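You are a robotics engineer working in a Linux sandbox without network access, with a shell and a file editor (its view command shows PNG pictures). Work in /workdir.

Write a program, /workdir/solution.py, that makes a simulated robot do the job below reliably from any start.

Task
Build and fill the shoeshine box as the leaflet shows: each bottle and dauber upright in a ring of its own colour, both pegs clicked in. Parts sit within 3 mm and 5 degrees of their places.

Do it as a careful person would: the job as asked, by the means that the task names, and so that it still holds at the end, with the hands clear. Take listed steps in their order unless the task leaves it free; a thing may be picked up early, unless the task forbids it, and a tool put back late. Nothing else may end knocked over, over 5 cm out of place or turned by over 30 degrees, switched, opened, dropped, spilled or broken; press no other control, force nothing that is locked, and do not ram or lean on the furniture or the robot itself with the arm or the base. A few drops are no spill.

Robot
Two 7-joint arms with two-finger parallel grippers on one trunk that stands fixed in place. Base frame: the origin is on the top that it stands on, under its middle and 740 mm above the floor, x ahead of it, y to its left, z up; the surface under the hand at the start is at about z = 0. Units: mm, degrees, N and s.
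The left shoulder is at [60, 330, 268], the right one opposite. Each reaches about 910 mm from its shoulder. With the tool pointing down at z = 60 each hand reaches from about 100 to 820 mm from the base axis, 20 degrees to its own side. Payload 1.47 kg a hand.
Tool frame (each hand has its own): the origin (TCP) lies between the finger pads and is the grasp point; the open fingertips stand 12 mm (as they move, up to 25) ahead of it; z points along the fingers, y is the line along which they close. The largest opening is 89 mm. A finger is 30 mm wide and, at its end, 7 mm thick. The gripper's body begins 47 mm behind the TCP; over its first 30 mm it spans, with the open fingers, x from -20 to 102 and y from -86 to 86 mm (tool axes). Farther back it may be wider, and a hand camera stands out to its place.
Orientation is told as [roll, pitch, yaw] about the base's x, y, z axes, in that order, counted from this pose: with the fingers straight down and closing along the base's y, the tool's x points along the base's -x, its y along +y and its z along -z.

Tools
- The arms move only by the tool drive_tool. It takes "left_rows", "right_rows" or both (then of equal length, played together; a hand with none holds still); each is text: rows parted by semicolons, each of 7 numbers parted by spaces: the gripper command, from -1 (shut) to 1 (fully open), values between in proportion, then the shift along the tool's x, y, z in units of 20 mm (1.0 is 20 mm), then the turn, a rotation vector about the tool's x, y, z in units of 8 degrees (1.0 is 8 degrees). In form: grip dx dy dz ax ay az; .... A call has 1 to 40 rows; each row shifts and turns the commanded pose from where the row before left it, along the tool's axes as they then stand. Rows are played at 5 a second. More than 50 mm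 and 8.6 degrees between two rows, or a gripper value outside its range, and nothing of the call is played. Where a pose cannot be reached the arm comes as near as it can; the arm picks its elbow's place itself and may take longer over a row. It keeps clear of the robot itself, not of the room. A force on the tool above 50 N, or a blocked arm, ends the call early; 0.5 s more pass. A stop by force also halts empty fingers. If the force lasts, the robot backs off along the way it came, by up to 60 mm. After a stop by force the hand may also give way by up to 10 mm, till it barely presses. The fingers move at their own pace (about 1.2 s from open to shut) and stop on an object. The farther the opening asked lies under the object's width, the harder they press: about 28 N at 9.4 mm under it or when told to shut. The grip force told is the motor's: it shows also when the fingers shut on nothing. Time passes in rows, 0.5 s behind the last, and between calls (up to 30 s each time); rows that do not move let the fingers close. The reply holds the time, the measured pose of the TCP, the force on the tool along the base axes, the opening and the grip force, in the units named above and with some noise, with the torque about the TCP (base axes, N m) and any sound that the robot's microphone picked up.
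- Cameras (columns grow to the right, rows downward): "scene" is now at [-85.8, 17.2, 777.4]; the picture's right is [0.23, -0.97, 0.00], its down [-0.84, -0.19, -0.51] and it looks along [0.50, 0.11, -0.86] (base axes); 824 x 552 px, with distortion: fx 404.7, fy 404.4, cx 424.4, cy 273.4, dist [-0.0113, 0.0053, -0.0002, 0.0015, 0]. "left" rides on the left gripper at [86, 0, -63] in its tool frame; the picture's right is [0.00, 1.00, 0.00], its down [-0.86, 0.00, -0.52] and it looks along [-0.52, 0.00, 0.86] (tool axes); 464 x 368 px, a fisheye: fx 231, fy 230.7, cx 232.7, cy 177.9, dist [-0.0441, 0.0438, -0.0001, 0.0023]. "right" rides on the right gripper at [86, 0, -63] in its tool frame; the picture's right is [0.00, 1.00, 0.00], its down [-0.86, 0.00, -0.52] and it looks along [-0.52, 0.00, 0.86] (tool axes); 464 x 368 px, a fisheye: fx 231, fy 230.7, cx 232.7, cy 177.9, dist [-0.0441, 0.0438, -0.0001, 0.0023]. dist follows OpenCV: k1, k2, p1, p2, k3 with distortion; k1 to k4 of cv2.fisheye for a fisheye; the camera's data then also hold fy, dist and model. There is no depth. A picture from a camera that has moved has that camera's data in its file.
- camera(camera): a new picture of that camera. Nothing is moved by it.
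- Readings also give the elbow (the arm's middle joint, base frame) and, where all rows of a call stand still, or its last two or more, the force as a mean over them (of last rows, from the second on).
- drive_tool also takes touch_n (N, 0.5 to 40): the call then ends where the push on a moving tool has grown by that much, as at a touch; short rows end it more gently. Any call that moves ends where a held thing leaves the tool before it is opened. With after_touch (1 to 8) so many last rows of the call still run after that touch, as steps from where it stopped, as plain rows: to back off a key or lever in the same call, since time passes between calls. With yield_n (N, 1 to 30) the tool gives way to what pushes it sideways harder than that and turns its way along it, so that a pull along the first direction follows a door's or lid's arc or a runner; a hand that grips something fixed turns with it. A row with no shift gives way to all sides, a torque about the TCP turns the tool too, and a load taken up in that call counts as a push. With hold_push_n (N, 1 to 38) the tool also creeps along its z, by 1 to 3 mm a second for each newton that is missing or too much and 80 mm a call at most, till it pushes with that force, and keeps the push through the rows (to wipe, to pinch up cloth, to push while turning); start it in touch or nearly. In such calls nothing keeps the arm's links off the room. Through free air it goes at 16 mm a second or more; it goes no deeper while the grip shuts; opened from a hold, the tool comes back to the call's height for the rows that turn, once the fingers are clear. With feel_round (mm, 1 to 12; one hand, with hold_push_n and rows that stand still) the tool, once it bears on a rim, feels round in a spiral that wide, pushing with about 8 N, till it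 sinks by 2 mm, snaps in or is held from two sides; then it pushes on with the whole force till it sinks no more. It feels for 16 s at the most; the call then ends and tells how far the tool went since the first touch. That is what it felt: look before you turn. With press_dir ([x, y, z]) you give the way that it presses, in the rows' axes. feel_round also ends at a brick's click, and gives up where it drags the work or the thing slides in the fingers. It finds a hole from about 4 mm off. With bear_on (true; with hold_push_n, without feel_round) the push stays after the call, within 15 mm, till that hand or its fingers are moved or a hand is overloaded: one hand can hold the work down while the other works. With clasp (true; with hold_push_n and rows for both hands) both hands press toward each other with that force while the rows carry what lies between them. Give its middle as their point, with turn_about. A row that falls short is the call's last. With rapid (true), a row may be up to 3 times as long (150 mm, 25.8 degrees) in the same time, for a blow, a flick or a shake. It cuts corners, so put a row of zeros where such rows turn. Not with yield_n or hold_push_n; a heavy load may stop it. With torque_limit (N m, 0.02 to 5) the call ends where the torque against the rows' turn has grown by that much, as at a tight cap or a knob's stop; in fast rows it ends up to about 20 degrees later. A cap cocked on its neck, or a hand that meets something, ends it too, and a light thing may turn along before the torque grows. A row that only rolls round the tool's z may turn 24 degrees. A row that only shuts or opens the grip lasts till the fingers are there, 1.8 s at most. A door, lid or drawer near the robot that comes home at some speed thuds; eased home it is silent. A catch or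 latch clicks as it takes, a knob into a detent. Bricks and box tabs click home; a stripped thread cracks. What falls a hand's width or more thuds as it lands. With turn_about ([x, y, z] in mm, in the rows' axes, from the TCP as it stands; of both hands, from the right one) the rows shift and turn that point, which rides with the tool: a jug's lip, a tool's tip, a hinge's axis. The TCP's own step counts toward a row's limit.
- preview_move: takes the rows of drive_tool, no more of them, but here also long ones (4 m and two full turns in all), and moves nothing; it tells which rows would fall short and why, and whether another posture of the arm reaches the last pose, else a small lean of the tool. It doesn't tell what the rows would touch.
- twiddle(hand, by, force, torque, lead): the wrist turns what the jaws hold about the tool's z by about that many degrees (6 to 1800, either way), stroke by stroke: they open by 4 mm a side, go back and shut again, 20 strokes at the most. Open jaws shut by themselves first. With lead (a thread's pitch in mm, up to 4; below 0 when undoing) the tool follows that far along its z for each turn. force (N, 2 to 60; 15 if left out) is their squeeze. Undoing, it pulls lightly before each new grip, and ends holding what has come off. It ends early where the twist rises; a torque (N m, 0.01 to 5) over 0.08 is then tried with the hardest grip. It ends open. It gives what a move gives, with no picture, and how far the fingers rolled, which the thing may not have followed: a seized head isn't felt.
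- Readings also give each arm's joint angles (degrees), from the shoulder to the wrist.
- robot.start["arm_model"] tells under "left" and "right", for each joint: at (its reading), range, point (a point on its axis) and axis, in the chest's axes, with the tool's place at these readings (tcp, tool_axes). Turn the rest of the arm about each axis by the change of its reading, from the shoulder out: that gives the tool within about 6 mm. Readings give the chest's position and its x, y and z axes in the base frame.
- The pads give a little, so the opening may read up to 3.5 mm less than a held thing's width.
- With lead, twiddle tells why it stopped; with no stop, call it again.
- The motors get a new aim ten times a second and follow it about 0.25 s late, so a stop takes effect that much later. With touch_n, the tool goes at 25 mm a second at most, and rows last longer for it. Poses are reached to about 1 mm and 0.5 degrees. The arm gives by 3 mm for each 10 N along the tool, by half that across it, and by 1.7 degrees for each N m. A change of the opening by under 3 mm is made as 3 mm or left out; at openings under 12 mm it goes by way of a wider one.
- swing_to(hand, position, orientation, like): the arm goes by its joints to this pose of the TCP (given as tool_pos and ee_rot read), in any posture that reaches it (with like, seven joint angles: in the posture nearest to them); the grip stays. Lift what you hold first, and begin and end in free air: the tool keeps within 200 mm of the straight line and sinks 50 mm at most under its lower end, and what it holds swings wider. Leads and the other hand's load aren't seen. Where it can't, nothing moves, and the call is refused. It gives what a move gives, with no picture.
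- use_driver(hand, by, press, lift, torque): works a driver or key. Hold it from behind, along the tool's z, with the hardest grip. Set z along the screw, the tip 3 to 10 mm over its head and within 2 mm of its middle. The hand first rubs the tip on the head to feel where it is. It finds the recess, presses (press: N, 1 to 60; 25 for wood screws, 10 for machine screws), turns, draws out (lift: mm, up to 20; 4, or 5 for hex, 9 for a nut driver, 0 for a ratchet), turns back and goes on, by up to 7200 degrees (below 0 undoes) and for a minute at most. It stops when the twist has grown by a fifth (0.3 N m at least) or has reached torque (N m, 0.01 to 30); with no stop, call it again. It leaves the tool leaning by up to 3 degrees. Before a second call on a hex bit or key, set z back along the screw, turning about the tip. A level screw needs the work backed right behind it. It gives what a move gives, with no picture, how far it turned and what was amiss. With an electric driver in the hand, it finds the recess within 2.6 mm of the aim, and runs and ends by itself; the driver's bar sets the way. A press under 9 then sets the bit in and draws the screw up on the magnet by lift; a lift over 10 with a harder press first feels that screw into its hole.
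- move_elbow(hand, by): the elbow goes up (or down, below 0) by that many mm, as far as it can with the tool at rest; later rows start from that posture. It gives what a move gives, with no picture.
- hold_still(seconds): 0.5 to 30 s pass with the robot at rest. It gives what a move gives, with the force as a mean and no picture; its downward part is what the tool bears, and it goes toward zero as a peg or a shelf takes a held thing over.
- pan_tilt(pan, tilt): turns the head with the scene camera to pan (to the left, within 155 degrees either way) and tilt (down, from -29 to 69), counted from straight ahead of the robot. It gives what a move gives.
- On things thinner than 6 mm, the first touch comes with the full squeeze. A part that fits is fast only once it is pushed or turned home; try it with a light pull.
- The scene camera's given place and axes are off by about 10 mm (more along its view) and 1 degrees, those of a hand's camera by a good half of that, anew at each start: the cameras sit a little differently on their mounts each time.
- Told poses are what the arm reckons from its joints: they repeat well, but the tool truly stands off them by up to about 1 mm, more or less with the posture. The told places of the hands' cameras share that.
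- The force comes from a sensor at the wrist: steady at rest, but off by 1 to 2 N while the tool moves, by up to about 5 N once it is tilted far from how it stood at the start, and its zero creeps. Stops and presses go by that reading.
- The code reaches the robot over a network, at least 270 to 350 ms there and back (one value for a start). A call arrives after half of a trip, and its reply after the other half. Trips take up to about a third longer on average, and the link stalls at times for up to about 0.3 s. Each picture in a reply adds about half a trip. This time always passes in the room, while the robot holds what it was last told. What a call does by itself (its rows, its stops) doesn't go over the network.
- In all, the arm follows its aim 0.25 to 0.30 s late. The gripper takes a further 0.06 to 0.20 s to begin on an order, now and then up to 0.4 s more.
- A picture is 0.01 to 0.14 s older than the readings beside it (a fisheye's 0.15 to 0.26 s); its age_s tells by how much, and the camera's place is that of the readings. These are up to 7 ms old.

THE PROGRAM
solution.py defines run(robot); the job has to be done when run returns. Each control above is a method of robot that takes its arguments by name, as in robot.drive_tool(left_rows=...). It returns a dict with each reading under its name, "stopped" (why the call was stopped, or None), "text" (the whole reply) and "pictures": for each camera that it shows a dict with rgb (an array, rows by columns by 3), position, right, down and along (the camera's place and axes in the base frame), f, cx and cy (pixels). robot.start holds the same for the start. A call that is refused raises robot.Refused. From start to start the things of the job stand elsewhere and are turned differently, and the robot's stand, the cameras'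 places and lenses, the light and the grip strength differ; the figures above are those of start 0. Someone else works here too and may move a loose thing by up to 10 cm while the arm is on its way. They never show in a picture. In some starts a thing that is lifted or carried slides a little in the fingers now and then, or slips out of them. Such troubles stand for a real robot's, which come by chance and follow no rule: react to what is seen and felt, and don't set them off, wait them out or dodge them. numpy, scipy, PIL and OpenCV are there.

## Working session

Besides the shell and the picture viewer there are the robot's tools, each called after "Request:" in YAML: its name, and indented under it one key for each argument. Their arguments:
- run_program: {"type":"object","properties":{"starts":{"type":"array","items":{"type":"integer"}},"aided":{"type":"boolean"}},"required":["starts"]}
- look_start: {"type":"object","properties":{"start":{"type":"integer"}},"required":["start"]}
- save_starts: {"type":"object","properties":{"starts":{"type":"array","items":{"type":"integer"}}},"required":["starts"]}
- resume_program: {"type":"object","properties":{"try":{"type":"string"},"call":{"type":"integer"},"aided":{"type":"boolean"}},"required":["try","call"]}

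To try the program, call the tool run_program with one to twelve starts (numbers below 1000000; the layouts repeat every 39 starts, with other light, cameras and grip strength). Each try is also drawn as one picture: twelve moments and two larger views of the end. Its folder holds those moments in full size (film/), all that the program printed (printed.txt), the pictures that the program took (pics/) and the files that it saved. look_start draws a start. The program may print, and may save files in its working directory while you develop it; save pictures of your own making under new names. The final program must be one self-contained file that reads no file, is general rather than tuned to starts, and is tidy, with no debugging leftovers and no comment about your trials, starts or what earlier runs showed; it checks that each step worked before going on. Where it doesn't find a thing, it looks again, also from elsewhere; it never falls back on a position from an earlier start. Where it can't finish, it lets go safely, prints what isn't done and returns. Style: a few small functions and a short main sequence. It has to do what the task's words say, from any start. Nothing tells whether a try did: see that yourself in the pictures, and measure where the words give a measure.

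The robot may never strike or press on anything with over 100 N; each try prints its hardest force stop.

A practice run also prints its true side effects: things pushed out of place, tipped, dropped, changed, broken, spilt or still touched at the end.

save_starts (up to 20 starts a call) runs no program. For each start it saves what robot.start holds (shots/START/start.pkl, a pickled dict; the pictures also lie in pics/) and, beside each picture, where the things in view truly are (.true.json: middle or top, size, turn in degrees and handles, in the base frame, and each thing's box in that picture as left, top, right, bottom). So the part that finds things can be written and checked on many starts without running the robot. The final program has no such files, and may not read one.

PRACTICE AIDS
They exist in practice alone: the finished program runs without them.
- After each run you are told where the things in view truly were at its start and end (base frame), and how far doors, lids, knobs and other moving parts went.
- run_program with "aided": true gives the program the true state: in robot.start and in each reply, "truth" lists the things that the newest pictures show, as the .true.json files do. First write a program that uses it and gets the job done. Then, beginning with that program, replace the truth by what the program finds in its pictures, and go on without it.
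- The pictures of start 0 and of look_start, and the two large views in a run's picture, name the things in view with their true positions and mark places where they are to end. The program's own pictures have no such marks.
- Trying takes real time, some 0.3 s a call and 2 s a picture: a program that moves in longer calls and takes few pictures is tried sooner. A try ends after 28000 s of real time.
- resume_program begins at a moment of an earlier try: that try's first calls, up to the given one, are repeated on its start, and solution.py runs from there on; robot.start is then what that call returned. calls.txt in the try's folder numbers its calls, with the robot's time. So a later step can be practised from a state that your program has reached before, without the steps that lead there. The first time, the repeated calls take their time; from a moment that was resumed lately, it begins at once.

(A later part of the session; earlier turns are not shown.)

```bash
cd /workdir; cat src/c_see.py
```

```text
# ---------------------------------------------------------------- seeing

CAMERA = pose(86.25, 0, -63, pitch=-31.17) @ pose(yaw=90)


class Thing:
    def __init__(self, kind, T, colour=None):
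        self.kind, self.pose, self.colour, self.shape = kind, T, colour, SHAPES[kind]
        self.hinge = np.eye(4)

    def __str__(self):
        return f'{self.colour} {self.kind}' if self.colour else self.kind

    def middle(self):
        return placed(self.pose, [0, 0, self.shape.height / 2])

    def level(self):
        """Count the thing's steps from its middle, along the axes of the table."""
        self.hinge = inv(self.pose) @ pose(*self.middle())
        return self

    def hides(self, points, eye):
        back = inv(self.pose)
        return self.shape.hides(placed(back, points), placed(back, eye))


class Picture:
    """A hand camera's picture. Its mount is the correction that leads from the told place to the true one."""

    def __init__(self, data, mount):
        self.data, self.mount, self.rgb = data, mount, data['rgb']
        self.told = pose(*data['position'])
        self.told[:3, :3] = Rotation.from_matrix(np.c_[data['right'], data['down'], data['along']]).as_matrix()
        self.light = (self.rgb.astype(np.float32) / 255) ** 1.3

    @property
    def pose(self):
        return self.told @ self.mount

    def project(self, points):
        d = self.data
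        x, y, z = np.moveaxis(placed(inv(self.pose), points), -1, 0)
        r = np.hypot(x, y) + 1e-9
        angle = np.minimum(np.arctan2(r, z), 1.5)
        scale = angle * np.polyval(np.r_[d['dist'][::-1], 1], angle ** 2) / r
        return np.stack([d['cx'] + d['f'] * x * scale, d['cy'] + d['fy'] * y * scale], -1)

    def frame(self, opening):
        """Mark where the picture shows neither the hand nor the dark rim of the lens."""
        self.open = np.zeros(self.rgb.shape[:2], np.uint8)
        cv2.circle(self.open, (int(self.data['cx']), int(self.data['cy'])), 236, 1, -1)
        self.open[:4] = self.open[-4:] = self.open[:, :4] = self.open[:, -4:] = 0
        return self.leave_out(moved(self.told @ inv(CAMERA), hand_balls(opening)))

    def leave_out(self, spheres):
        local = placed(inv(self.pose), spheres[:, :3])
        ahead = local[:, 2] > spheres[:, 3] + 12
        size = 1.1 * self.data['f'] * np.arcsin(spheres[ahead, 3] / norm(local[ahead], axis=1)) + 3
        for (u, v), r in zip(self.project(spheres[ahead, :3]), size):
            cv2.circle(self.open, (int(u), int(v)), int(r), 0, -1)
        return self

    def balance(self):
        """Tints (red over green, green over blue, brightness) as they differ from the grey of the table."""
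        self.leave_out(np.vstack([MAST, COLUMNS]))
        table = self.project(np.array(list(product(range(0, 700, 8), range(-600, 600, 8), [0]))))
        red, green, blue = np.log(cv2.GaussianBlur(self.rgb, (0, 0), .6).astype(np.float32) + 8).transpose(2, 0, 1)
        self.tints = np.dstack([red - green, green - blue, np.maximum(np.maximum(red, green), blue)])
        seen, grey = sample(self.tints, table[sample(self.open, table) > 0]), np.zeros(3)
        for _ in range(3):
            off = norm((seen - grey)[:, :2], axis=1)
            grey = np.median(seen[off <= np.quantile(off, .35)], axis=0)
        self.tints -= np.float32(grey)
        self.likes = {}
        return self

    def like(self, material):
        """How much each pixel looks like this material."""
        if material not in self.likes:
            middle, spread = np.float32(MATERIALS[material])
            self.likes[material] = 1 / (1 + (((self.tints - middle) ** 2) @ spread ** -2) ** 3)
        return self.likes[material]

    def beside(self, things):
        """Where the picture shows none of these things."""
        free = self.open.copy()
        for thing in things:
            for solid in thing.shape.solids:
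                corners = placed(thing.pose, np.vstack(solid))
                hull = cv2.convexHull(self.project(np.vstack(corners + corners[:, None]) / 2).round().astype(np.int32))
                cv2.fillConvexPoly(free, hull, 0)
                cv2.polylines(free, [hull], True, 0, 2)
        return free

    def match(self, thing, others, reach):
        """For points on the thing's edges: how their pixel moves with them, the gap to an edge, and its strength."""
        eye = self.pose[:3, 3]
        edges = thing.shape.edges(placed(inv(thing.pose), eye))
        points, ways = placed(thing.pose, edges[:, :3]), edges[:, 3:] @ thing.pose[:3, :3].T
        pixels = self.project(points)
        seen = sample(self.open, pixels) > 0
        for other in others:
            if other is not thing:
                seen[seen] = ~other.hides(points[seen], eye)
        points, ways, pixels = points[seen], ways[seen], pixels[seen]
        slope = self.project(points[:, None] + np.eye(3)) - pixels[:, None]
        way = np.einsum('ni,nij->nj', ways, slope)
        way /= norm(way, axis=1, keepdims=True) + 1e-9
        across = way[:, ::-1] * [-1, 1]
        aside, ahead = [abs(a @ pixels.T - (a * pixels).sum(1, keepdims=True)) for a in (across, way)]
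        lone = ~((aside > .5) & (aside < 3) & (ahead < 2.2)).any(1) | (reach > 3)
        gap, strength = self.nearest_edge(pixels[lone], way[lone], across[lone], reach)
        return points[lone], np.einsum('nij,nj->ni', slope[lone], across[lone]), gap, strength

    def nearest_edge(self, pixels, way, across, reach):
        steps = np.arange(-reach - 2, reach + 2.1, .5)
        line = pixels[:, None] + steps[:, None] * across[:, None]
        light = sum(sample(self.light, line + k * way[:, None], cv2.INTER_CUBIC) for k in (-1.2, 0, 1.2)) / 3
        light = light * 200 / (abs(light).mean((1, 2), keepdims=True) + 1e-3) ** .23
        rise = norm(light[:, 4:] + light[:, 3:-1] - light[:, 1:-3] - light[:, :-4], axis=2) / 5
        steps, rows, expected = steps[3:-3], np.arange(len(pixels)), np.zeros(len(pixels))
        if reach > 4:
            shifts = np.array([s for s in product(steps[::2], repeat=2) if norm(s) <= steps[-1]])
            votes = np.minimum(rise, 20)[rows, np.rint(2 * (shifts @ across.T - steps[0])).astype(int) + 1].sum(1)
            expected = across @ shifts[np.argmax(votes * (1 - .1 * norm(shifts, axis=1) / reach))]
        peaks = (rise[:, 1:-1] >= rise[:, :-2]) & (rise[:, 1:-1] > rise[:, 2:])
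        worth = peaks * np.sqrt(rise[:, 1:-1]) * np.exp(-((steps - expected[:, None]) / min(reach, 4)) ** 2)
        best = worth.argmax(1)
        a, b, c = rise[rows, best], rise[rows, best + 1], rise[rows, best + 2]
        gap = steps[best] + np.clip(.25 * (a - c) / (a - 2 * b + c - 1e-9), -.5, .5)
        return gap, np.clip((b - 4) / 10, 0, 1) * peaks[rows, best]


def sample(image, pixels, method=cv2.INTER_NEAREST):
    if not pixels.size:
        return np.zeros(pixels.shape[:-1] + image.shape[2:])
    values = cv2.remap(image, pixels.reshape(len(pixels), -1, 2).astype(np.float32), None, method)
    return values.reshape(pixels.shape[:-1] + image.shape[2:])


def levers(T, points, pulls):
    """How the pulls at these points grow with a step of the body at pose T."""
    pulls = pulls @ T[:3, :3]
    return np.c_[pulls, np.radians(np.cross(placed(inv(T), points), pulls))]


def fit(slacks, pictures, others=(), reaches=(10, 4, 2, 2), mount_slack=(0,) * 6):
    """Move the things, each within its slack, till their edges lie on those in the pictures.

    Gives for each thing the share of its edges that were found there.
    """
    things = list(slacks)
    firmness = 1 / (np.concatenate([*slacks.values(), mount_slack]) + 1e-3) ** 2
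    gone = np.zeros(len(firmness))
    for reach in reaches:
        blocks = []
        for picture, (k, thing) in product(pictures, enumerate(things)):
            points, pulls, gap, strength = picture.match(thing, {*things, *others}, reach)
            block = np.zeros((len(gap), len(gone)))
            block[:, 6 * k:6 * k + 6] = levers(thing.pose @ thing.hinge, points, pulls)
            block[:, -6:] = -levers(picture.pose, points, pulls)
            blocks.append((block, gap, strength, np.full(len(gap), k)))
        slope, gap, strength, owner = map(np.concatenate, zip(*blocks))
        step = np.zeros(len(gone))
        for width in reach * np.array([1, .5, .25, .2, .2]):
            weighted = slope.T * strength / (1 + ((slope @ step - gap) / width) ** 2)
            step = np.linalg.solve(weighted @ slope + np.diag(firmness), weighted @ gap - firmness * gone)
        gone += step
        for thing, own in zip(things, step.reshape(-1, 6)):
            thing.pose = thing.pose @ thing.hinge @ screw(own) @ inv(thing.hinge)
        pictures[0].mount[:] = pictures[0].mount @ screw(step[-6:])
    found = (strength > .2) & (abs(slope @ step - gap) < 1)
    return [found[owner == k].sum() / max((owner == k).sum(), 25) for k in range(len(things))]


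# ---------------------------------------------------------------- finding

MATERIALS = {  # the middle and the spread of their tints
    'oak': ((.31, .35, 0), (.13, .16, 1)), 'walnut': ((.33, .24, -.3), (.14, .17, 1)),
    'pine': ((.17, .33, .15), (.11, .15, .7)), 'brass': ((.25, .85, 0), (.22, .36, 1)),
    'paper': ((.05, .08, .5), (.12, .14, .33)), 'black': ((.02, 0, -1.2), (.13, .13, .9)),
    'brown': ((.37, .22, -.4), (.16, .17, .9)), 'red': ((.95, .03, 0), (.42, .17, 1)),
    'blue': ((-.24, -.48, -.2), (.25, .28, 1)),
}
STANDING = {  # materials, or None for the thing's own colour, and the heights where they show
    'frame': (('walnut', 11), ('walnut', 125)), 'plate': (('pine', 7),), 'rest': (('walnut', 15), ('brass', 26)),
    'bar': (('oak', 23),), 'board': (('oak', 49),), 'block': (('pine', 31),), 'leaflet': (('paper', 8),),
    'bottle': ((None, 86), (None, 55)), 'dauber': ((None, 78), ('pine', 34)), 'peg': (('brass', 36),),
}
LYING = {  # the same for fallen things, and from where to where along the thing
    'bottle': ((None, 18, 42, 87), ('paper', 18, 17, 42), (None, 18, 0, 17)), 'peg': (('brass', 7),),
    'dauber': ((None, 12, 55, 86), ('pine', 12, 16, 55), ('black', 12, 0, 16)), 'board': (('oak', 7),),
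}
FALLEN = {'bottle': pose(-44, 0, 17.8, pitch=90), 'dauber': pose(-43, 0, 11.8, pitch=90),
          'peg': pose(-20, 0, 3.8, pitch=80), 'board': pose(0, 25, 4, roll=90)}
COLOURS = ('black', 'brown', 'red', 'blue')
ROUND = ('bottle', 'dauber', 'peg')
YAWS = {'plate': range(0, 360, 4), 'rest': range(0, 360, 4), 'frame': range(0, 180, 3), 'bar': range(0, 180, 3),
        'board': range(0, 180, 2), 'block': range(0, 180, 10), 'leaflet': range(-30, 31, 2)}
TABLE = (-40, 800, -800, 800)
CELL = 2.5


def layer(pictures, masks, material, z, area):
    """From above: how much the pictures agree that this material is at height z."""
    size = [int((area[k + 1] - area[k]) / CELL / 4) for k in (0, 2)]
    x, y = np.meshgrid(*[area[2 * k] + (np.arange(size[k]) * 4 + 1.5) * CELL for k in (0, 1)])
    total, views = 0, .4
    for picture, mask in zip(pictures, masks):
        pixels = cv2.resize(picture.project(np.dstack([x, y, z + 0 * x])), None, fx=4, fy=4)
        total, views = total + sample(mask * picture.like(material), pixels, cv2.INTER_LINEAR), views + sample(mask, pixels)
    return np.float32(total / views)


def stencil(shape, rest, z, low=0, high=999):
    """From above: weights for the resting shape's section at height z, and against a band around it."""
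    reach = int(norm(placed(rest, shape.lines[:, :3])[:, :2], axis=1).max() / CELL) + 6
    x, y = np.meshgrid(*[np.arange(-reach, reach + 1) * CELL] * 2)
    own = placed(inv(rest), np.dstack([x, y, z + 0 * x]))
    inside = (shape.depth(own) <= 0).all(3).any(2) & (own[..., 2] > low) & (own[..., 2] < high)
    for cx, cy, _, radius in shape.circles:
        inside &= np.hypot(x - cx, y - cy) > radius
    band = ndimage.binary_dilation(inside, iterations=5) & ~ndimage.binary_dilation(inside)
    return np.float32(inside / inside.sum() - band / band.sum())


def spot(thing, pictures, known, area=TABLE, foot=0, fallen=False):
    """Put the thing where the pictures look most like it, apart from the known things. Gives the likeness."""
    rest, looks = (FALLEN[thing.kind], LYING[thing.kind]) if fallen else (pose(), STANDING[thing.kind])
    masks, best = [p.beside(known) for p in pictures], -1
    pairs = [(layer(pictures, masks, material or thing.colour, foot + where[0], area), stencil(thing.shape, rest, *where))
             for material, *where in looks]
    for yaw in YAWS.get(thing.kind, range(0, 360, 10) if fallen else [0]):
        turn = cv2.getRotationMatrix2D((len(pairs[0][1]) // 2,) * 2, -yaw, 1)
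        score = np.mean([cv2.filter2D(seen, -1, cv2.warpAffine(weights, turn, weights.shape), borderType=cv2.BORDER_CONSTANT)
                         for seen, weights in pairs], axis=0)
        _, top, _, (u, v) = cv2.minMaxLoc(score)
        if top > best:
            best, thing.pose = top, pose(area[0] + u * CELL, area[2] + v * CELL, foot, yaw) @ rest
    return best


def find(thing, pictures, known):
    """Find a thing that stands on the table, or a board in its rack."""
    spot(thing, pictures, known, foot=6 * (thing.kind == 'board'))
    fit({thing.level(): (10, 10, 0, 0, 0, 0 if thing.kind in ROUND else 5)}, pictures, known, (5, 3, 2))


def cover(thing, pictures):
    """How much more the pictures show the thing's materials within its outline than just outside."""
    inside, outside = [0], [0]
    for picture in pictures:
        like = np.max([picture.like(m or thing.colour) for m, *_ in STANDING[thing.kind] + LYING.get(thing.kind, ())], axis=0)
        own = picture.open - picture.beside([thing])
        inside.append(like[own > 0])
        outside.append(like[cv2.dilate(own, np.ones((7, 7))) * picture.open > own])
    return np.hstack(inside).mean() - np.hstack(outside).mean()


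def search(thing, pictures, known, hunches, area=TABLE):
    """Find a thing that may stand, lie or lean on something. Gives the share of its edges that are seen."""
    guesses, middle, results = list(hunches), pose(z=thing.shape.height / 2), []
    for foot, fallen in product((0, 12, 46), {False, thing.kind in FALLEN}):
        spot(thing, pictures, [t for t in known if not foot or t.kind not in ('frame', 'plate', 'rack')], area, foot, fallen)
        guesses.append(thing.pose)
    for T, (pitch, roll) in product(guesses, [(0, 0), (0, 180), (0, 25), (0, -25), (20, 0), (-20, 0)]):
        thing.pose = T @ middle @ pose(pitch=pitch, roll=roll) @ inv(middle)
        share = fit({thing.level(): (10, 10, 10, 15, 15, 10)}, pictures, known, (10, 6, 4, 4))[0]
        sunk = max(0, -placed(thing.pose, thing.shape.lines[:, :3])[:, 2].min())
        results.append((share + cover(thing, pictures) - sunk / 25, share, pose(z=sunk) @ thing.pose))
    _, share, T = max(results, key=lambda r: r[0])
    thing.pose = T @ pose(yaw=np.degrees(np.arctan2(T[2, 1], T[2, 0])) * (thing.kind in ROUND))
    if thing.kind == 'board' and T[2, 2] < 0:
        thing.pose = T @ middle @ pose(roll=180) @ inv(middle)
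    return share
```

```bash
cd /workdir; cat src/d_arm.py src/e_plan.py
```

```text
# ---------------------------------------------------------------- arms

CRUISE = 290
OUT_OF_REACH = 'out of reach'


class Arm:
    def __init__(self, robot, name, side):
        self.robot, self.name, self.side, self.model = robot, name, side, robot.start['arm_model'][name]
        self.chest = pose(*robot.start['chest position'])
        self.shoulder = placed(self.chest, self.model['point'][0])
        self.mount, self.bias, self.opening, self.barred = np.eye(4), np.zeros(3), 89, []
        self.held = self.pinch = None
        self.read(robot.start)

    def read(self, reply):
        own = {key[len(self.name) + 1:]: value for key, value in reply.items() if key.startswith(self.name)}
        self.tool = pose(*(own['tool_pos'] + self.bias), *own['ee_rot'][::-1]) @ pose(pitch=180)
        self.joints, self.width, self.force = np.array(own['joint angles']), own['grip_width'], own['wrist_force']
        self.reply = reply
        return reply['stopped']

    def chain(self, joints):
        """The tool's pose, and a point and the axis of each joint, at these angles."""
        T, points, axes = self.chest, [], []
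        for point, axis, turn in zip(self.model['point'], np.array(self.model['axis']), joints - self.model['at']):
            points.append(placed(T, point))
            axes.append(T[:3, :3] @ axis)
            T = T @ screw(np.r_[point, axis * turn]) @ screw(np.r_[np.negative(point), 0, 0, 0])
        return T @ np.r_[np.c_[np.transpose(self.model['tool_axes']), self.model['tcp']], [[0, 0, 0, 1]]], points, axes

    def own(self, x, y, z, yaw, lean):
        """A pose that is given for the left arm, on this arm's side."""
        return downward(x, self.side * y, z, self.side * yaw, lean)

    def bearing(self, T):
        x, y, _ = T[:3, 3] - self.shoulder
        return np.degrees(np.arctan2(y, x))

    def twist(self, T):
        return wrapped(yaw_of(T) - self.bearing(T))

    def posture(self, T):
        """Joint angles that give this pose with the elbow straight above."""
        joints = np.array([-self.side * self.bearing(T), -10, 0, 120, 0, 70, self.side * self.twist(T)])
        free = [0, 1, 3, 4, 5, 6]
        for _ in range(30):
            tool, points, axes = self.chain(joints)
            miss = np.r_[T[:3, 3] - tool[:3, 3], 3.5 * tool[:3, :3] @ between(tool, T)[3:]]
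            if norm(miss) < .1:
                break
            slope = np.c_[np.radians(np.cross(axes, tool[:3, 3] - points)), 3.5 * np.array(axes)].T[:, free]
            step = np.linalg.solve(slope.T @ slope + .03 * np.eye(6), slope.T @ miss)
            joints[free] += step * min(1, 20 / abs(step).max())
        return joints

    def call(self, control, **arguments):
        """Gives why the call was stopped or refused, if it was."""
        try:
            return self.read(control(**arguments))
        except self.robot.Refused:
            return OUT_OF_REACH

    def swing(self, T):
        turn = Rotation.from_matrix((T @ pose(pitch=180))[:3, :3]).as_euler('xyz', degrees=True)
        return self.call(self.robot.swing_to, hand=self.name, position=(T[:3, 3] - self.bias).tolist(),
                         orientation=turn.tolist(), like=self.posture(T).tolist())

    def rows(self, route, pace):
        steps = []
        for way in map(between, (self.tool, *route), route):
            count = int(max(norm(way[:3]) / pace, norm(way[3:]) / min(pace, 7))) + 1
            steps += [between(screw(way * k / count), screw(way * (k + 1) / count)) for k in range(count)]
        rows = [' '.join(f'{v:.5f}' for v in (self.opening / 44.5 - 1, *step[:3] / 20, *step[3:] / 8)) for step in steps]
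        return [{self.name + '_rows': '; '.join(rows[k:k + 40])} for k in range(0, len(rows), 40)]

    def move(self, *route, pace=45, **options):
        """Go straight through these poses, by pace mm a row."""
        for rows in self.rows(route, pace):
            if stopped := self.call(self.robot.drive_tool, **rows, **options):
                return stopped

    def lower(self, T, force, pace=3):
        """Go gently towards a pose till something resists. Gives how far above it the tool has stopped."""
        self.move(T, pace=pace, touch_n=force)
        return self.tool[2, 3] - T[2, 3]

    def wipe(self, T, force, **options):
        """Go slowly to a pose, pushing down all the way and sinking in where it can."""
        return self.move(T, pace=.6, hold_push_n=force, press_dir=(-self.tool[2, :3]).tolist(), **options)

    def fingers(self, opening):
        self.opening = opening
        return self.move(self.tool)

    def holds(self):
        return self.opening == 0 and self.width > 4

    def grip(self):
        return Grip(inv(self.held), self.pinch)

    def rise(self):
        return self.move(above(self.tool)) if self.tool[2, 3] < CRUISE - 10 else None

    def hub(self, T, bearings=(-50, 45), least=290):
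        """The pose like T from which the arm can swing clear of the mast, its own column and the leaflet."""
        bearing = self.bearing(T)
        safe = self.side * np.clip(self.side * bearing, *bearings)
        reach = np.clip(norm(T[:2, 3] - self.shoulder[:2]), least, 420)
        hub = pose(*self.shoulder[:2], CRUISE + 15, safe) @ pose(reach, yaw=-bearing)
        hub[:3, :3] = hub[:3, :3] @ T[:3, :3]
        return hub

    def travel(self, *route):
        """Go high over the table to a place above this route, if the hand can follow it from there."""
        T, stopped = route[-1], self.rise()
        if not stopped and norm((self.hub(self.tool) - self.tool)[:2, 3]) > 30:
            stopped = self.move(self.hub(self.tool))
        stopped = stopped or self.swing(self.hub(T))
        if not stopped and abs(self.bearing(self.tool) - self.bearing(T)) > 8:
            stopped = self.swing(self.hub(T, (-120, 120), 220))
        if stopped == OUT_OF_REACH or not stopped and not self.reaches(above(route[0]), *route):
            self.barred.append(T)
            return OUT_OF_REACH
        return stopped or self.move(above(route[0]))

    def reaches(self, *route):
        return 'every row is in reach' in self.robot.preview_move(**self.rows(route, 45)[0])

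    def span(self, T):
        """How far the wrist is from the shoulder."""
        arm = placed(T, [0, 0, -247]) - self.shoulder
        return np.hypot(arm @ T[:3, 2], norm(np.cross(arm, T[:3, 2])) - 76)

    def ease(self, T, opening, things):
        """The room in mm that the hand has at T, less something for a cramped or stretched arm."""
        spheres = moved(T, hand_balls(opening))
        lowest = (spheres[:, 2] - spheres[:, 3]).min()
        if lowest < -1 or T[2, 2] > -.4:
            return -99
        near, far, twist = self.span(T), self.span(above(T)), abs(self.twist(T))
        knuckles = placed(T, [[0, 25, -40], [0, -25, -40]])[:, :2]
        own, other = distance.cdist(self.shoulder[:2] * [[1, 1], [1, -1]], knuckles).min(1)
        barred = any(abs(between(T, B)).max() < 10 for B in self.barred)
        if barred or near < 100 or far > 630 or twist > 160 or own < 116 or other < 170:
            return -99
        strain = np.maximum([150 - near, far - 590, twist - 135, 4 * (140 - own), 220 - other], 0).sum()
        return min(clearance(spheres, things), 4 * (lowest + 1)) - strain / 12

    def look(self):
        picture = Picture(self.robot.camera(camera=self.name)['pictures'][self.name], self.mount)
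        tool = picture.told @ inv(CAMERA)
        self.bias, self.tool = self.bias + tool[:3, 3] - self.tool[:3, 3], tool
        return picture.frame(round(self.width))


def above(T):
    return pose(z=max(CRUISE - T[2, 3], 0)) @ T


def clearance(spheres, things, most=12):
    centres, radii = spheres[:, :3], spheres[:, 3]
    gaps = [distance.cdist(centres, MAST[:, :3]) - MAST[:, 3] - 10, distance.cdist(centres[:, :2], COLUMNS[[0, -1], :2]) - 66]
    least = min(most, (np.hstack(gaps).min(1) - radii).min())
    for thing in things:
        local = placed(inv(thing.pose), centres)
        near = (norm(local[:, :2], axis=1) - radii < thing.shape.radius + most) & (local[:, 2] - radii < thing.shape.height + most)
        if near.any():
            least = min(least, (thing.shape.depth(local[near]).max(2).min(1) - radii[near]).min())
    return least


# ---------------------------------------------------------------- planning

PINCH = {  # where the fingers take each kind of standing thing, and its width there
    'board': ((0, 0, 36), 8), 'plate': ((0, -7, 17), 15.6), 'bottle': ((0, 0, 74), 29.7), 'dauber': ((0, 0, 70), 17.2),
    'bar': ((0, 0, 32.5), 13.6), 'peg': ((0, 0, 40.5), 17.8), 'rest': ((-20, 3.9, 12), 57),
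}
WAISTS = {  # the same for fallen things (x is up, z runs along them), and how far the fingers reach below that place
    'bottle': [(pose(z=36), 35.6, 10), (pose(z=36), 35.6, 4)], 'dauber': [(pose(z=29), 23.6, 9)],
    'peg': [(pose(z=34), 17.8, 7), (pose(z=12), 7.7, 3.5)], 'board': [(pose(x, 0, 25, 90, 0, 90), 50, 2.5) for x in (80, -80)],
}
WIDE, NARROW = 16, 8
Grip = namedtuple('Grip', 'tool width cost', defaults=[0])  # the tool's pose in the thing's own axes
Plan = namedtuple('Plan', 'worth arm thing grip')


def turns(kind):
    """The turns after which a thing looks the same."""
    return [pose(yaw=a) for a in range(0, 360, 15 if kind in ROUND else 180 if kind in ('board', 'bar') else 360)]


def top_grips(kind):
    (x, y, z), width = PINCH[kind]
    yaws = {'plate': range(0, 360, 15), 'rest': (0, 180)}.get(kind, [0])
    shifts = range(-90, 91, 30) if kind == 'board' else [0]
    leans = range(-45, 46, 15) if kind in RING_Y else range(-30, 31, 15)
    for yaw, shift, lean in product(yaws, shifts, leans):
        slant = np.sin(np.radians(lean))
        on_pad = pose((12 if kind in RING_Y else -16) * slant, 0, 10 - 6 * abs(slant) - tip_ahead(width))
        cost = abs(lean) / 10 + abs(shift) / 20 + (kind == 'plate') * abs(yaw % 180 - 90) / 30
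        yield Grip(downward(x + shift, y, z, yaw, lean) @ on_pad, width, cost)


def side_grips(kind):
    for (waist, width, dip), lean, yaw in product(WAISTS.get(kind, []), (0, 30, -30, 45, -45), (0, 180)):
        tips = waist @ pose(-dip, pitch=90 - lean) @ downward(15 * np.sign(lean), 0, 0, yaw)
        yield Grip(tips @ pose(z=-tip_ahead(width)), width, abs(lean) / 15 - dip / 3)


def easiest(arm, kind, poses, grip, spare, things):
    """How easy this grip is at best, at which of these poses of the thing, and after which of its turns."""
    options = [(arm.ease(T @ turn @ grip.tool, round(grip.width + spare), things), T, turn)
               for T in poses for turn in turns(kind)]
    return max(options, key=lambda o: o[0] - abs(arm.twist(o[1] @ o[2] @ grip.tool)) / 400, default=(-99, None, None))


def plan(arms, thing, grips, goals, things):
    """The best arm and grip to bring a thing to one of these poses."""
    others, best = [t for t in things if t is not thing], Plan(-99, None, thing, None)
    for grip, arm in product(sorted(grips, key=lambda g: g.cost), arms):
        if best.worth > 13 - grip.cost:
            break
        taking, T, turn = easiest(arm, thing.kind, [thing.pose], grip, WIDE, others)
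        setting = easiest(arm, thing.kind, goals, grip, NARROW, others)[0] if taking > 0 else 0
        worth = min(taking, setting) + max(taking, setting) / 6 - grip.cost - norm(T[:2, 3] - arm.shoulder[:2]) / 1000
        if setting > 0 and worth > best.worth:
            best = Plan(worth, arm, thing, grip._replace(tool=turn @ grip.tool))
    return best


def free_spots(thing, others, rest, yaws):
    """The poses on the table between the arms that leave the most room around the thing."""
    outline = thing.shape.lines[::len(thing.shape.lines) // 30, :4] * [1, 1, 1, 0]
    spots = [pose(x, y, yaw=yaw) @ rest for x, y, yaw in product(range(170, 480, 30), range(-240, 241, 30), yaws)]
    rooms = np.array([clearance(moved(T, outline), others, 80) for T in spots])
    order = np.argsort([abs(T[1, 3]) / 20 for T in spots] - rooms)
    return [spots[k] for k in order if rooms[k] > 5][:12]
```

```bash
cd /workdir; cat src/f_job.py
```

```text
# ---------------------------------------------------------------- the job

VIEWS = [(330, 560, 380, 40, -15), (470, 300, 400, 0, -20), (400, 0, 380, -10, -10), (200, 30, 380, -90, -10),
         (330, 130, 380, 90, -10), (150, 620, 360, 85, -10)]
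PARK = (290, 710, 360, 60, 0)
SWEEPS = {'board': 7.5, 'plate': 5, 'bar': 4.5}
AROUND = [*circle(0, 0, 0, 1.3, 6), *circle(0, 0, 0, 2.4, 10)]
NUDGES = {'bottle': AROUND, 'dauber': AROUND, 'rest': AROUND, 'bar': [(x, 0, 0) for x in (1.7, -1.7, 3.2, -3.2)]}
DEPTH_SLACK = {'peg': 13}
REVIEWS = 8
ON_TABLE, IN_HAND = (3, 3, .7, 0, 0, 2), (1, 1, 1, 1, 2, 1)


def way_in(kind, side):
    """Steps (x, y, z, yaw, pitch, roll) from a seat: a place to look from, then the way to the seat's rim.

    Long things pass between the frame's ends at a slant, and land with one edge low.
    """
    steps = {'board': [(0, -32, 145, 18 * side), (0, -32, 57, 18 * side), (0, -5, 55, 0, 0, -7)],
             'plate': [(0, 0, 145, 0, 12 * side), (0, 0, 58, 0, 12 * side), (0, -2.5, 31, 0, 0, -2)],
             'bar': [(0, 60 * side, 30), (0, 0, 30), (0, -2, 18, 0, 0, -3)],
             'rest': [(0, 65 * side, 24), (0, 0, 22)], 'peg': [(0, 0, 36), (0, 0, 32)]}
    return [pose(*step) for step in steps.get(kind, [(0, 0, 42), (0, 0, 38)])]


class Failed(Exception):
    pass


def check(trouble):
    if trouble:
        raise Failed(trouble)


class Job:
    def __init__(self, robot):
        self.arms = [Arm(robot, 'left', 1), Arm(robot, 'right', -1)]
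        self.built, self.about = [Thing('frame', None)], [Thing('leaflet', None), Thing('block', None)]
        self.loose = ([Thing(kind, None) for kind in ('plate', 'rest', 'bar', 'board', 'board')]
                      + [Thing(kind, None, colour) for kind, colour in product(RING_Y, COLOURS)]
                      + [Thing('peg', None), Thing('peg', None)])
        self.last = None

    def known(self, but=None):
        return [t for t in self.built + self.about + self.loose if t is not but and t.pose is not None]

    def part(self, kind):
        return next(t for t in self.built + self.loose + self.about if t.kind == kind)

    def shift_box(self, motion):
        for part in self.built:
            part.pose = motion @ part.pose

    def seats(self, thing):
        """The part that takes this thing, and the free places for it in that part's axes."""
        base = self.part('plate' if thing.kind in RING_Y else 'bar' if thing.kind in ('peg', 'rest') else 'frame')
        if base not in self.built:
            return base, []
        if thing.kind in RING_Y:
            return base, [pose(RING_X[COLOURS.index(thing.colour)], RING_Y[thing.kind], -25.5)]
        toe = 180 * (thing.kind == 'rest' and base.pose[:3, 0] @ self.part('plate').pose[:3, 0] < 0)
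        places = {'board': [pose(0, 68, 12), pose(0, -68, 12, 180)], 'plate': [pose(0, 0, 37.5, yaw) for yaw in (0, 180)],
                  'bar': [pose(0, 0, 126.5)], 'peg': [pose(x, 0, -4) for x in (-134, 134)], 'rest': [pose(0, 0, 23.5, toe)]}
        return base, [T for T in places[thing.kind]
                      if all(norm((t.pose - base.pose @ T)[:3, 3]) > 20 for t in self.built if t.kind == thing.kind)]

    def goals(self, thing):
        base, places = self.seats(thing)
        return [base.pose @ T @ pose(z=8 * (thing.kind == 'peg')) for T in places]

    def standing_spots(self, thing):
        """Free places to stand the thing on, first those from which an arm can bring it to its seat."""
        def stranded(T):
            return not plan(self.arms, Thing(thing.kind, T), top_grips(thing.kind), self.goals(thing), others).arm

        others = self.known(thing)
        return sorted(free_spots(thing, others, pose(), [0] if thing.kind in ROUND else range(0, 360, 45)), key=stranded)[:5]

    def lying_spots(self, thing):
        return free_spots(thing, self.known(thing), FALLEN[thing.kind], range(90, 271, 45))[:6] if thing.kind in FALLEN else []

    # ------------------------------------------------------------ looking

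    def park(self, but=None):
        for arm in self.arms:
            if arm is not but and norm(between(arm.tool, arm.own(*PARK))) > 20:
                check(arm.travel(arm.own(*PARK)))

    def look_around(self):
        self.park()
        pictures = []
        for arm in self.arms:
            arm.fingers(89)
            for view in VIEWS:
                check(arm.swing(arm.own(*view)))
                pictures.append(arm.look().balance())
            check(arm.swing(arm.own(*PARK)))
        return pictures

    def look_closer(self, thing):
        def clear(T):
            hidden = any(t.hides(middle[None], (T @ CAMERA)[:3, 3])[0] for t in self.known(thing))
            return not hidden and T[2, 3] > 115 and arm.ease(T, 89, self.known()) > 5

        middle, views = thing.middle(), []
        arm = self.arms[int(middle[1] < 0)]
        for twist in 120, 60, 0, -60, -120:
            views += [*filter(clear, (downward(*middle, arm.bearing(thing.pose) + twist, lean) @ pose(30, 0, -back)
                                      for back, lean in product((130, 200), (0, -20, 20))))][:1]
        self.park(but=arm)
        return [arm.look().balance() for T in views[::1 + len(views) // 5] if not (arm.travel(T) or arm.move(T, pace=25))]

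    def survey(self):
        """Find everything as it stands at the start, and how the hands' cameras sit on their mounts."""
        pictures = self.look_around()
        marks = [self.part(kind) for kind in ('frame', 'plate', 'rest')]
        for thing in marks:
            spot(thing, pictures, self.known())
        for arm in self.arms:
            own = [p for p in pictures if p.mount is arm.mount]
            fit(dict.fromkeys(marks, (10, 10, 0, 0, 0, 5)), own, (), (14, 6, 4, 3, 2), (5, 5, 6, 1, 1, 1))
            for picture in own:
                picture.frame(89).balance()
        leaflet = self.part('leaflet')
        spot(leaflet, pictures, self.known(), (400, 900, -800, 800))
        fit({leaflet: (10, 10, 10, 2, 2, 5)}, pictures, self.known(), (14, 6, 3))
        for thing in self.loose[2:5] + [self.part('block')] + self.loose[5:]:
            find(thing, pictures, self.known(thing))
        self.about += [Thing('rack', t.pose) for t in self.loose if t.kind == 'board']

    def review(self):
        """Look at everything again, and search for what is no longer where it was."""
        pictures, frame = self.look_around(), Thing('frame', self.part('frame').pose)
        if fit({frame: ON_TABLE}, pictures, self.known(self.part('frame')), (8, 4, 3, 2))[0] < .45:
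            find(frame, pictures, [t for t in self.known() if t not in self.built])
            frame.pose = frame.pose @ pose(yaw=180 * (frame.pose[:3, 0] @ self.part('frame').pose[:3, 0] < 0))
        self.shift_box(frame.pose @ inv(self.part('frame').pose))
        for thing in self.loose:
            before = thing.pose
            find(thing, pictures, self.known(thing))
            if thing is self.last or before is None or before[2, 2] < .9 or norm((thing.pose - before)[:3, 3]) > 6:
                thing.pose = None
        for thing in [t for t in self.loose if t.pose is None]:
            search(thing, pictures, self.known(), self.goals(thing))
            x, y, _ = thing.middle()
            area = np.repeat([x, y], 2) + (thing.shape.radius + 80) * np.array([-1, 1, -1, 1])
            if search(thing, self.look_closer(thing) or pictures, self.known(thing), [thing.pose], area) < .4:
                thing.pose = None

    def measure(self, arm, thing, picture):
        """Find how the thing lies in the hand, also where it has swung or slid between the fingers."""
        check(not arm.holds() and 'it has slipped out')
        expected = arm.tool @ arm.held
        best = .4, expected
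        for slide, tilt in product((0, 8), (0, 8, -8, 16, -16, 24, -24)):
            thing.pose = expected @ thing.hinge @ pose(z=slide, pitch=tilt) @ inv(thing.hinge)
            share = fit({thing: IN_HAND}, [picture], self.known(), (10, 6, 4, 3, 2))[0]
            best = max(best, (share - .15 * bool(slide or tilt), thing.pose), key=lambda b: b[0])
            if best[0] > (.55 if thing.kind in ROUND else .7):
                break
        thing.pose, arm.held = best[1], inv(arm.tool) @ best[1]

    def watch(self, arm, thing, base, pictures):
        """Measure the held thing and, also in the earlier pictures, the part that takes it."""
        picture, seen = arm.look(), Thing(base.kind, base.pose)
        self.measure(arm, thing, picture)
        picture.open = picture.beside([thing])
        pictures.append(picture)
        others = [t for t in self.known(thing) if t is not base]
        share = fit({seen: ON_TABLE}, pictures, others, (13, 6, 3, 2) if arm.tool[2, 3] > CRUISE - 10 else (6, 3, 2))[0]
        check(len(pictures) == 2 and share < .35 and 'the box is not seen')
        self.shift_box(seen.pose @ inv(base.pose))

    # ------------------------------------------------------------ taking and setting down

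    def take(self, arm, thing, grip):
        T, self.last = thing.pose @ grip.tool, thing
        arm.opening, arm.pinch = grip.width + WIDE, grip.width
        check(arm.travel(T) or arm.move(pose(z=max(40, 125 - T[2, 3])) @ T))
        seen = fit({thing.level(): ON_TABLE}, [arm.look()], self.known(), (16, 6, 3, 2))[0] > .45
        if not seen or arm.lower(thing.pose @ grip.tool, 5, 5) > 4:
            arm.barred.append(T)
            raise Failed('the hand does not get down to it' if seen else 'it is not where it was')
        arm.fingers(0)
        if not -5 < arm.width - grip.width < 3:
            arm.fingers(grip.width + WIDE)
            raise Failed('the fingers missed it')
        arm.held = inv(arm.tool) @ thing.pose
        thing.hinge = inv(arm.held) @ pose(z=15)

    def set_down(self, arm, thing):
        """Stand the held thing on a free place of the table, or else lay it there."""
        for spots in self.standing_spots, self.lying_spots:
            ease, goal, turn = easiest(arm, thing.kind, spots(thing), arm.grip(), NARROW, self.known(thing))
            if ease > 0:
                break
        check(ease <= 0 and 'there is no room to set it down')
        check(arm.travel(goal @ turn @ inv(arm.held)))
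        self.measure(arm, thing, arm.look())
        T = goal @ turn @ inv(arm.held)
        check(arm.move(pose(z=30) @ T, pace=30))
        check(arm.lower(pose(z=-1) @ T, 3, 2) > 10 and 'something is in the way')
        arm.fingers(arm.pinch + WIDE)
        thing.pose = goal @ turn
        check(arm.rise())

    def hand_over(self, giver, board):
        """Turn a board that lay flat on its edge, in the air, for the other hand to take. Gives that arm."""
        def outward(reach, z, bearing, twist, tilt):
            radial = pose(*giver.shoulder[:2], z, giver.side * bearing)
            return radial @ pose(reach, pitch=tilt) @ downward(0, 0, 0, twist)

        def room(way):
            T = outward(520, 180, *way, -90)
            return clearance(moved(T, hand_balls(66)), self.known(board), 20) - (T @ giver.held)[0, 3] / 50

        way = max(product((-25, -35, -45, -55), (90, -90)), key=room)
        ready, T = outward(300, CRUISE + 15, *way, 0), outward(520, 180, *way, -90)
        check(giver.travel(ready) or giver.move(above(T), T))
        self.measure(giver, board, giver.look())
        if board.pose[2, 2] < 0:
            board.pose = board.pose @ pose(z=board.shape.height, roll=180)
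        taker, things = self.arms[giver.side > 0], self.known() + [Thing('hand', giver.tool)]
        try:
            best = plan([taker], board, top_grips('board'), self.goals(board) + self.standing_spots(board), things)
            check(not best.arm and 'the other hand does not reach it')
            self.take(*best[1:])
            giver.fingers(giver.pinch + WIDE)
        finally:
            giver.move(T @ pose(z=-60), ready)
        self.park(but=taker)
        return taker

    # ------------------------------------------------------------ putting in

    def approach(self, arm, thing):
        """Carry the held thing to above its easiest seat. Gives that seat, the thing's turn there and the way in."""
        def route(way):
            return [goal @ step @ turn @ inv(arm.held) for step in (*way, pose())]

        base, _ = self.seats(thing)
        ease, goal, turn = easiest(arm, thing.kind, self.goals(thing), arm.grip(), NARROW, self.known(thing))
        check(ease < -10 and OUT_OF_REACH)
        way = max([way_in(thing.kind, side) for side in (1, -1)],
                  key=lambda way: sum(arm.ease(T, 20, self.about) for T in route(way)))
        trouble = arm.travel(*route(way))
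        if trouble == OUT_OF_REACH:
            return self.approach(arm, thing)
        check(trouble)
        return base, inv(base.pose) @ goal @ pose(z=-8 * (thing.kind == 'peg')), turn, way

    def sweep(self, arm, thing, seat):
        """Land with the low edge in the opening and wipe it to the far side, which brings the light box into line."""
        arm.lower(pose(z=-12) @ arm.tool, 3, 2)
        arm.wipe(pose(*seat[:3, 1] * SWEEPS[thing.kind]) @ arm.tool, 4)
        felt = inv(seat) @ arm.tool @ arm.held
        self.shift_box(seat @ pose(felt[0, 3], felt[1, 3] - .7, yaw=wrapped(2 * yaw_of(felt)) / 2) @ inv(seat))
        return felt[2, 3]

    def sink(self, arm, thing, home):
        """Lower the held thing till the tool is at home, feeling for the opening. Gives whether it got there."""
        for k, nudge in enumerate([(0, 0, 0), (0, 0, 0), *NUDGES.get(thing.kind, [])]):
            if k and thing.kind == 'peg':
                arm.wipe(arm.tool, 9, feel_round=3)
                home[:2, 3] = arm.tool[:2, 3]
            aim = pose(*self.part('frame').pose[:3, :3] @ nudge - [0, 0, 2]) @ home
            lifted = pose(z=arm.tool[2, 3] - aim[2, 3] + 2.5 * (k > 1)) @ aim
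            arm.move(lifted, aim, pace=3, touch_n=6 if k == 1 else 4)
            if arm.tool[2, 3] - home[2, 3] < DEPTH_SLACK.get(thing.kind, 3):
                return True

    def insert(self, arm, thing, base, seat, turn, way):
        """One attempt, from high above, to bring the held thing into its seat. Gives whether it is seen there."""
        def over(step):
            return base.pose @ seat @ step @ turn @ inv(arm.held)

        pictures = []
        for steps, options in (way[:1], {}), (way[1:], dict(pace=5, touch_n=5)):
            self.watch(arm, thing, base, pictures)
            arm.move(*map(over, steps), **options)
            if norm((arm.tool - over(steps[-1]))[:3, 3]) > 6:
                return False
        if thing.kind in SWEEPS:
            depth = self.sweep(arm, thing, base.pose @ seat)
            arm.move(over(pose(z=depth)), pace=2)
        if self.sink(arm, thing, over(pose())):
            self.watch(arm, thing, base, [])
            return apart(thing.shape, base.pose @ seat @ turn, thing.pose) < DEPTH_SLACK.get(thing.kind, 3) + 4

    def put(self, arm, thing):
        for _ in range(4):
            base, seat, turn, way = self.approach(arm, thing)
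            if self.insert(arm, thing, base, seat, turn, way):
                return self.release(arm, thing, base.pose @ seat @ turn)
            check(arm.move(pose(z=25) @ arm.tool, pace=8) or not arm.holds() and 'it has slipped out')
        raise Failed('it does not go in')

    def release(self, arm, thing, T):
        arm.fingers(arm.pinch + NARROW)
        if thing.kind == 'peg':
            self.click(arm, thing, T)
        self.done(thing, T)
        check(arm.rise())

    def click(self, arm, peg, home):
        """Press a peg home with the shut fingertips."""
        tip = [np.clip(-150 * arm.tool[2, 0], -13, 13), 0, tip_ahead(0)]
        on_head = pose(*placed(peg.pose, [0, 0, peg.shape.height]) - placed(arm.tool, tip)) @ arm.tool
        pressed = pose(z=home[2, 3] - peg.pose[2, 3]) @ on_head
        check(arm.move(pose(z=20) @ arm.tool) or arm.fingers(0) or arm.move(pose(z=4) @ on_head))
        for force in 32, 40, 40:
            if arm.lower(pose(z=-30) @ pressed, force, 2.5) < 33 or arm.reply.get('heard') == 'snap':
                return
        raise Failed('it does not click in')

    def done(self, thing, T):
        thing.pose = T
        self.loose.remove(thing)
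        self.built.append(thing)

    # ------------------------------------------------------------ the steps

    def advance(self, things):
        """Bring one of these things to its seat, or else to where it is easier to take."""
        for thing in things:
            for T in [goal @ turn for goal in self.goals(thing) for turn in turns(thing.kind)]:
                if thing.kind != 'peg' and apart(thing.shape, T, thing.pose) < 5:
                    return self.done(thing, T)
        for kinds, goals in ([top_grips], self.goals), ([top_grips, side_grips], self.standing_spots), ([side_grips], self.lying_spots):
            best = max((plan(self.arms, t, [g for grips in kinds for g in grips(t.kind)], goals(t), self.known()) for t in things),
                       key=lambda p: p.worth)
            if best.arm:
                break
        _, arm, thing, grip = best
        check(not arm and 'no grip reaches it')
        self.park(but=arm)
        self.take(arm, thing, grip)
        if thing.kind == 'board' and goals == self.lying_spots:
            self.put(self.hand_over(arm, thing), thing)
        elif goals == self.goals:
            self.put(arm, thing)
        else:
            self.set_down(arm, thing)

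    def free_hands(self):
        for arm in self.arms:
            check(arm.rise())
            if arm.holds():
                self.set_down(arm, self.last)

    def build(self, kind):
        """Put in all things of a kind, looking again after each trouble. Gives whether they are all in."""
        upset, reviews = False, 0
        for _ in range(40):
            todo = [t for t in self.loose if t.kind == kind]
            if not todo or reviews + upset > REVIEWS:
                return not todo
            try:
                self.free_hands()
                if upset:
                    reviews += 1
                    self.review()
                upset, found = False, [t for t in todo if t.pose is not None]
                check(not found and 'it is not found')
                self.advance(found)
            except Failed as failure:
                upset = upset or str(failure) != OUT_OF_REACH
                print(f'{kind}: {failure}')

    def finish(self):
        """Let go, take the hands away and tell what is left."""
        try:
            self.free_hands()
            self.park()
        except Failed as failure:
            print(f'the hands are not parked: {failure}')
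        print('not done: ' + ', '.join(map(str, self.loose)) if self.loose else 'the box is built and filled')


def run(robot):
    job = Job(robot)
    job.survey()
    for kind in 'board', 'plate', 'bottle', 'dauber', 'bar', 'peg', 'rest':
        if not job.build(kind):
            break
    job.finish()
```

```bash
cd /workdir; cat dev/run.py; cat dev/s.sh dev/l.sh; ls runs | tail -8; ls runs/029_start1 | head -30
```

```text
exec(open('/workdir/dev/lib.py').read())
import traceback
LOG=open('log.txt','w'); N=[0]; TRUTH={}; TIME={}; SEEN={}; JOB=[None]; T0=time.time()
def log(*a): print(*a,file=LOG,flush=True)
def f1(v): return '['+' '.join('%.1f'%x for x in np.ravel(v))+']'
class Spy:
    def __init__(s,r): s.r=r; s.start=r.start; s.Refused=r.Refused
    def __getattr__(s,k):
        def call(**kw):
            N[0]+=1
            t0=time.time()
            try: r=getattr(s.r,k)(**kw); TIME[k]=TIME.get(k,0)+np.array([1,time.time()-t0])
            except s.r.Refused as e: log(N[0],k,'REFUSED',e); raise
            if r.get('truth'): TRUTH['t']=r['truth']; changes(r['truth'])
            h='left' if 'left_rows' in kw or kw.get('hand')=='left' else 'right'
            opt={a:b for a,b in kw.items() if not a.endswith('rows') and a!='press_dir'}
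            if 'feel_round' in kw: log('  ',N[0],{a:b for a,b in r.items() if not a.startswith(('left','right','chest','head','text','pict','truth'))})
            snd={a:b for a,b in r.items() if a=='heard'}
            if k=='drive_tool' and (opt or r['stopped']) or snd: log('  ',N[0],h[0],opt,'z%.1f'%r[h+'_tool_pos'][2],'F',f1(r[h+'_wrist_force']),'M',r[h+'_moment'],'w',r[h+'_grip_width'],snd or '',(r['stopped'] or '')[:160])
            elif r.get('stopped'): log('  ',N[0],k,r['stopped'])
            elif k=='preview_move' and 'every row is in reach' not in r: log('  ',N[0],r['text'][:300])
            return r
        return call
ALL=[]
def changes(ts):
    for t in ts:
        if t['name'] not in KIND or any(o['name']==t['name'] and norm(np.subtract(o['centre'],t['centre']))<15 for o in ALL): continue
        if t['foot_top_z'][0]<9:
            if N[0]>35: log(N[0],'NEWPLACE',t['name'],t['centre'],t['foot_top_z'],t['yaw'],'tools',*[f1(a.tool[:3,3]) for a in JOB[0].arms])
            ALL.append(t)
def true_err(t):
    c=[o for o in TRUTH.get('t',[]) if KIND.get(o['name'])==t.kind]
    if not c: return ''
    o=min(c,key=lambda o:norm(o['centre']-t.middle())); e=t.middle()-o['centre']
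    return ' err%s'%f1(e)+(' tilt%.0f/%.0f'%(np.degrees(np.arccos(np.clip(t.pose[2,2],-1,1))),o['tilt']) if t.kind in ROUND or o['tilt']>3 else ' %.1f'%((yaw_of(t.pose)-o['yaw']+90)%180-90))
QUIET=[0]
_fit=fit
def fit(slacks,pictures,others=(),*a,**k):
    before={t:t.pose for t in slacks}; r=_fit(slacks,pictures,others,*a,**k)
    if len(pictures)<5 and not QUIET[0]:
        log('  ',N[0],'fit%d'%len(pictures),' | '.join('%s %s q%.2f%s'%(t,f1(between(before[t]@t.hinge,t.pose@t.hinge)),q,true_err(t)) for t,q in zip(slacks,r)))
        p=pictures[-1]; old=SEEN.setdefault(N[0],[p.open,{}]); old[1].update({t:(before[t],slacks[t]) for t in slacks if t not in old[1]})
        pickle.dump((p.data,p.mount,old[0],[(t.kind,t.colour,old[1].get(t,[t.pose])[0],t.pose,t.hinge,old[1].get(t,[0,None])[1]) for t in {*old[1],*others}]),open('fit%03d.pkl'%N[0],'wb'))
    return r
_search=search
def search(thing,pictures,known,hunches,*a):
    QUIET[0]=1; t0=time.time(); r=_search(thing,pictures,known,hunches,*a); QUIET[0]=0
    log(N[0],'search%d'%len(pictures),thing,'q%.2f'%r,f1(thing.middle()),true_err(thing),'%.0fs'%(time.time()-t0))
    pickle.dump(([(p.data,p.mount) for p in pictures],(thing.kind,thing.colour,thing.pose),[(t.kind,t.colour,t.pose) for t in known],hunches,a,TRUTH.get('t')),open('search%03d_%s.pkl'%(N[0],str(thing).replace(' ','')),'wb'))
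    return r
def dump(s): pickle.dump(([(t.kind,t.colour,t.pose,t.hinge) for t in s.built],[(t.kind,t.colour,t.pose,t.hinge) for t in s.about],[(t.kind,t.colour,t.pose,t.hinge) for t in s.loose],[{k:v for k,v in vars(a).items() if k in('mount','bias','opening','model','held','pinch')} for a in s.arms],s.loose.index(s.last) if s.last in s.loose else None),open('state%03d.pkl'%N[0],'wb'))
def traced(name):
    f=getattr(Job,name)
    def g(s,*a,**k):
        JOB[0]=s
        def show(x):
            if isinstance(x,Grip):
                T=a[1].pose@x.tool; return '%s twist%.0f lean%.0f w%.0f'%(f1(T[:3,3]),a[0].twist(T),np.degrees(np.arcsin(-T[2,0])),x.width)
            return x.name if isinstance(x,Arm) else x
        log(N[0],name,*[show(x) for x in a if not isinstance(x,list)])
        try: return f(s,*a,**k)
        except Failed as e: log(N[0],name,'FAILED',e); raise
        finally:
            dump(s)
            if name=='survey': log('mounts',*[f1(between(np.eye(4),a.mount)) for a in s.arms])
    setattr(Job,name,g)
for _n in('survey','take','put','set_down','hand_over','review'): traced(_n)
DROPS=[]
_put=Job.put
def put(s,arm,thing):
    if thing.kind in DROPS:
        DROPS.remove(thing.kind); check(arm.rise())
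        if thing.kind=='board':
            G=s.lying_spots(thing)[0]; T=downward(*G[:2,3],150,yaw_of(G)+180*(abs(wrapped(yaw_of(G)-arm.bearing(G)))>90))@pose(roll=25); check(arm.travel(T) or arm.move(T))
        else: arm.move(pose(z=-140)@arm.tool@pose(roll=25))
        arm.fingers(89); arm.robot.hold_still(seconds=1.5); arm.fingers(0); log(N[0],'DROPPED',thing); raise Failed('dropped on purpose')
    return _put(s,arm,thing)
Job.put=put
_fi=Arm.fingers
def fingers(s,w):
    r=_fi(s,w); log('  ',N[0],'fingers',w,'->',s.width,r or ''); return r
Arm.fingers=fingers
_in=Job.insert
def insert(s,arm,thing,base,seat,turn,legs):
    r=_in(s,arm,thing,base,seat,turn,legs); log(N[0],'insert',r,f1(between(base.pose@seat@turn,arm.tool@arm.held))); return r
Job.insert=insert
_lo=Arm.lower
def lower(s,T,*a):
    r=_lo(s,T,*a); log('  ',N[0],'lower %.1f'%r); return r
Arm.lower=lower
_run=run; REVIEWS=3
def run(robot):
    try: _run(Spy(robot))
    finally: log('END',N[0],'real %.0f'%(time.time()-T0),TIME)
def resumed(robot,name,n):
    b,a,l,arms,*last=pickle.load(open('/workdir/runs/%s/state%03d.pkl'%(name,n),'rb')); spy=Spy(robot); N[0]=n
    spy.start=dict(robot.start,arm_model={'left':arms[0]['model'],'right':arms[1]['model']}); job=Job(spy); JOB[0]=job
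    def mk(k,c,T,h): t=Thing(k,T,c); t.hinge=h; return t
    job.built,job.about,job.loose=[[mk(*x) for x in g] for g in(b,a,l)]
    for arm,d in zip(job.arms,arms): vars(arm).update(d); arm.read(spy.start)
    if last and last[0] is not None: job.last=job.loose[last[0]]
    return job
def truth_of(kind,near):
    return min([o for o in TRUTH['t'] if KIND.get(o['name'])==kind],key=lambda o:norm(np.subtract(o['centre'],near[:3,3])))
#!/bin/bash
# s.sh RUN : compact summary per try
for d in /workdir/runs/$1*; do echo "== $(basename $d) $(tail -1 $d/log.txt | cut -c1-20)"; awk '/^[0-9]+ (take|set_down|hand_over|review)/&&!/FAILED/{ if($2=="take") printf "%s%s:%s%s",sep,$1,substr($3,1,1),($5~/^\[/?substr($4,1,3):substr($4,1,3)"-"substr($5,1,1)); else printf " %s:%s",$1,toupper($2); sep=" "} /^[0-9]+ insert/{if($3!="True")printf "!"} /FAILED|REFUSED|heard.: .[^s]|left the|leaves|DROPPED|^[0-9]+ search|force on the tool (is|rose|went)/{printf "\n   %s\n",substr($0,1,170)} END{print ""}' $d/log.txt | grep -v '^ *$'; done
#!/bin/bash
# l.sh RUN FROM TO
awk -v a=${2:-0} -v b=${3:-99999} '$1+0>=a&&$1+0<=b' /workdir/runs/$1*/log.txt | sed -E -e "s/stopped in row ([0-9]*) \([a-z]* hand\): the force on the tool changed.*/TOUCH\1/" -e "s/-?\b0\.0\b/0/g; s/ +/ /g; s/\{'touch_n': /t/; s/\}//" | cut -c1-${W:-200}
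026_start3
027_start12
027_start3
028_start12
029_start1
029_start12
029_start16
029_start19
calls.txt
film
film.png
fit042.pkl
fit050.pkl
fit052.pkl
fit065.pkl
fit067.pkl
fit080.pkl
fit082.pkl
fit088.pkl
fit096.pkl
fit105.pkl
fit107.pkl
fit114.pkl
fit127.pkl
fit135.pkl
fit137.pkl
fit143.pkl
fit152.pkl
fit161.pkl
fit163.pkl
fit166.pkl
fit174.pkl
fit182.pkl
fit184.pkl
fit187.pkl
fit195.pkl
fit204.pkl
fit206.pkl
```

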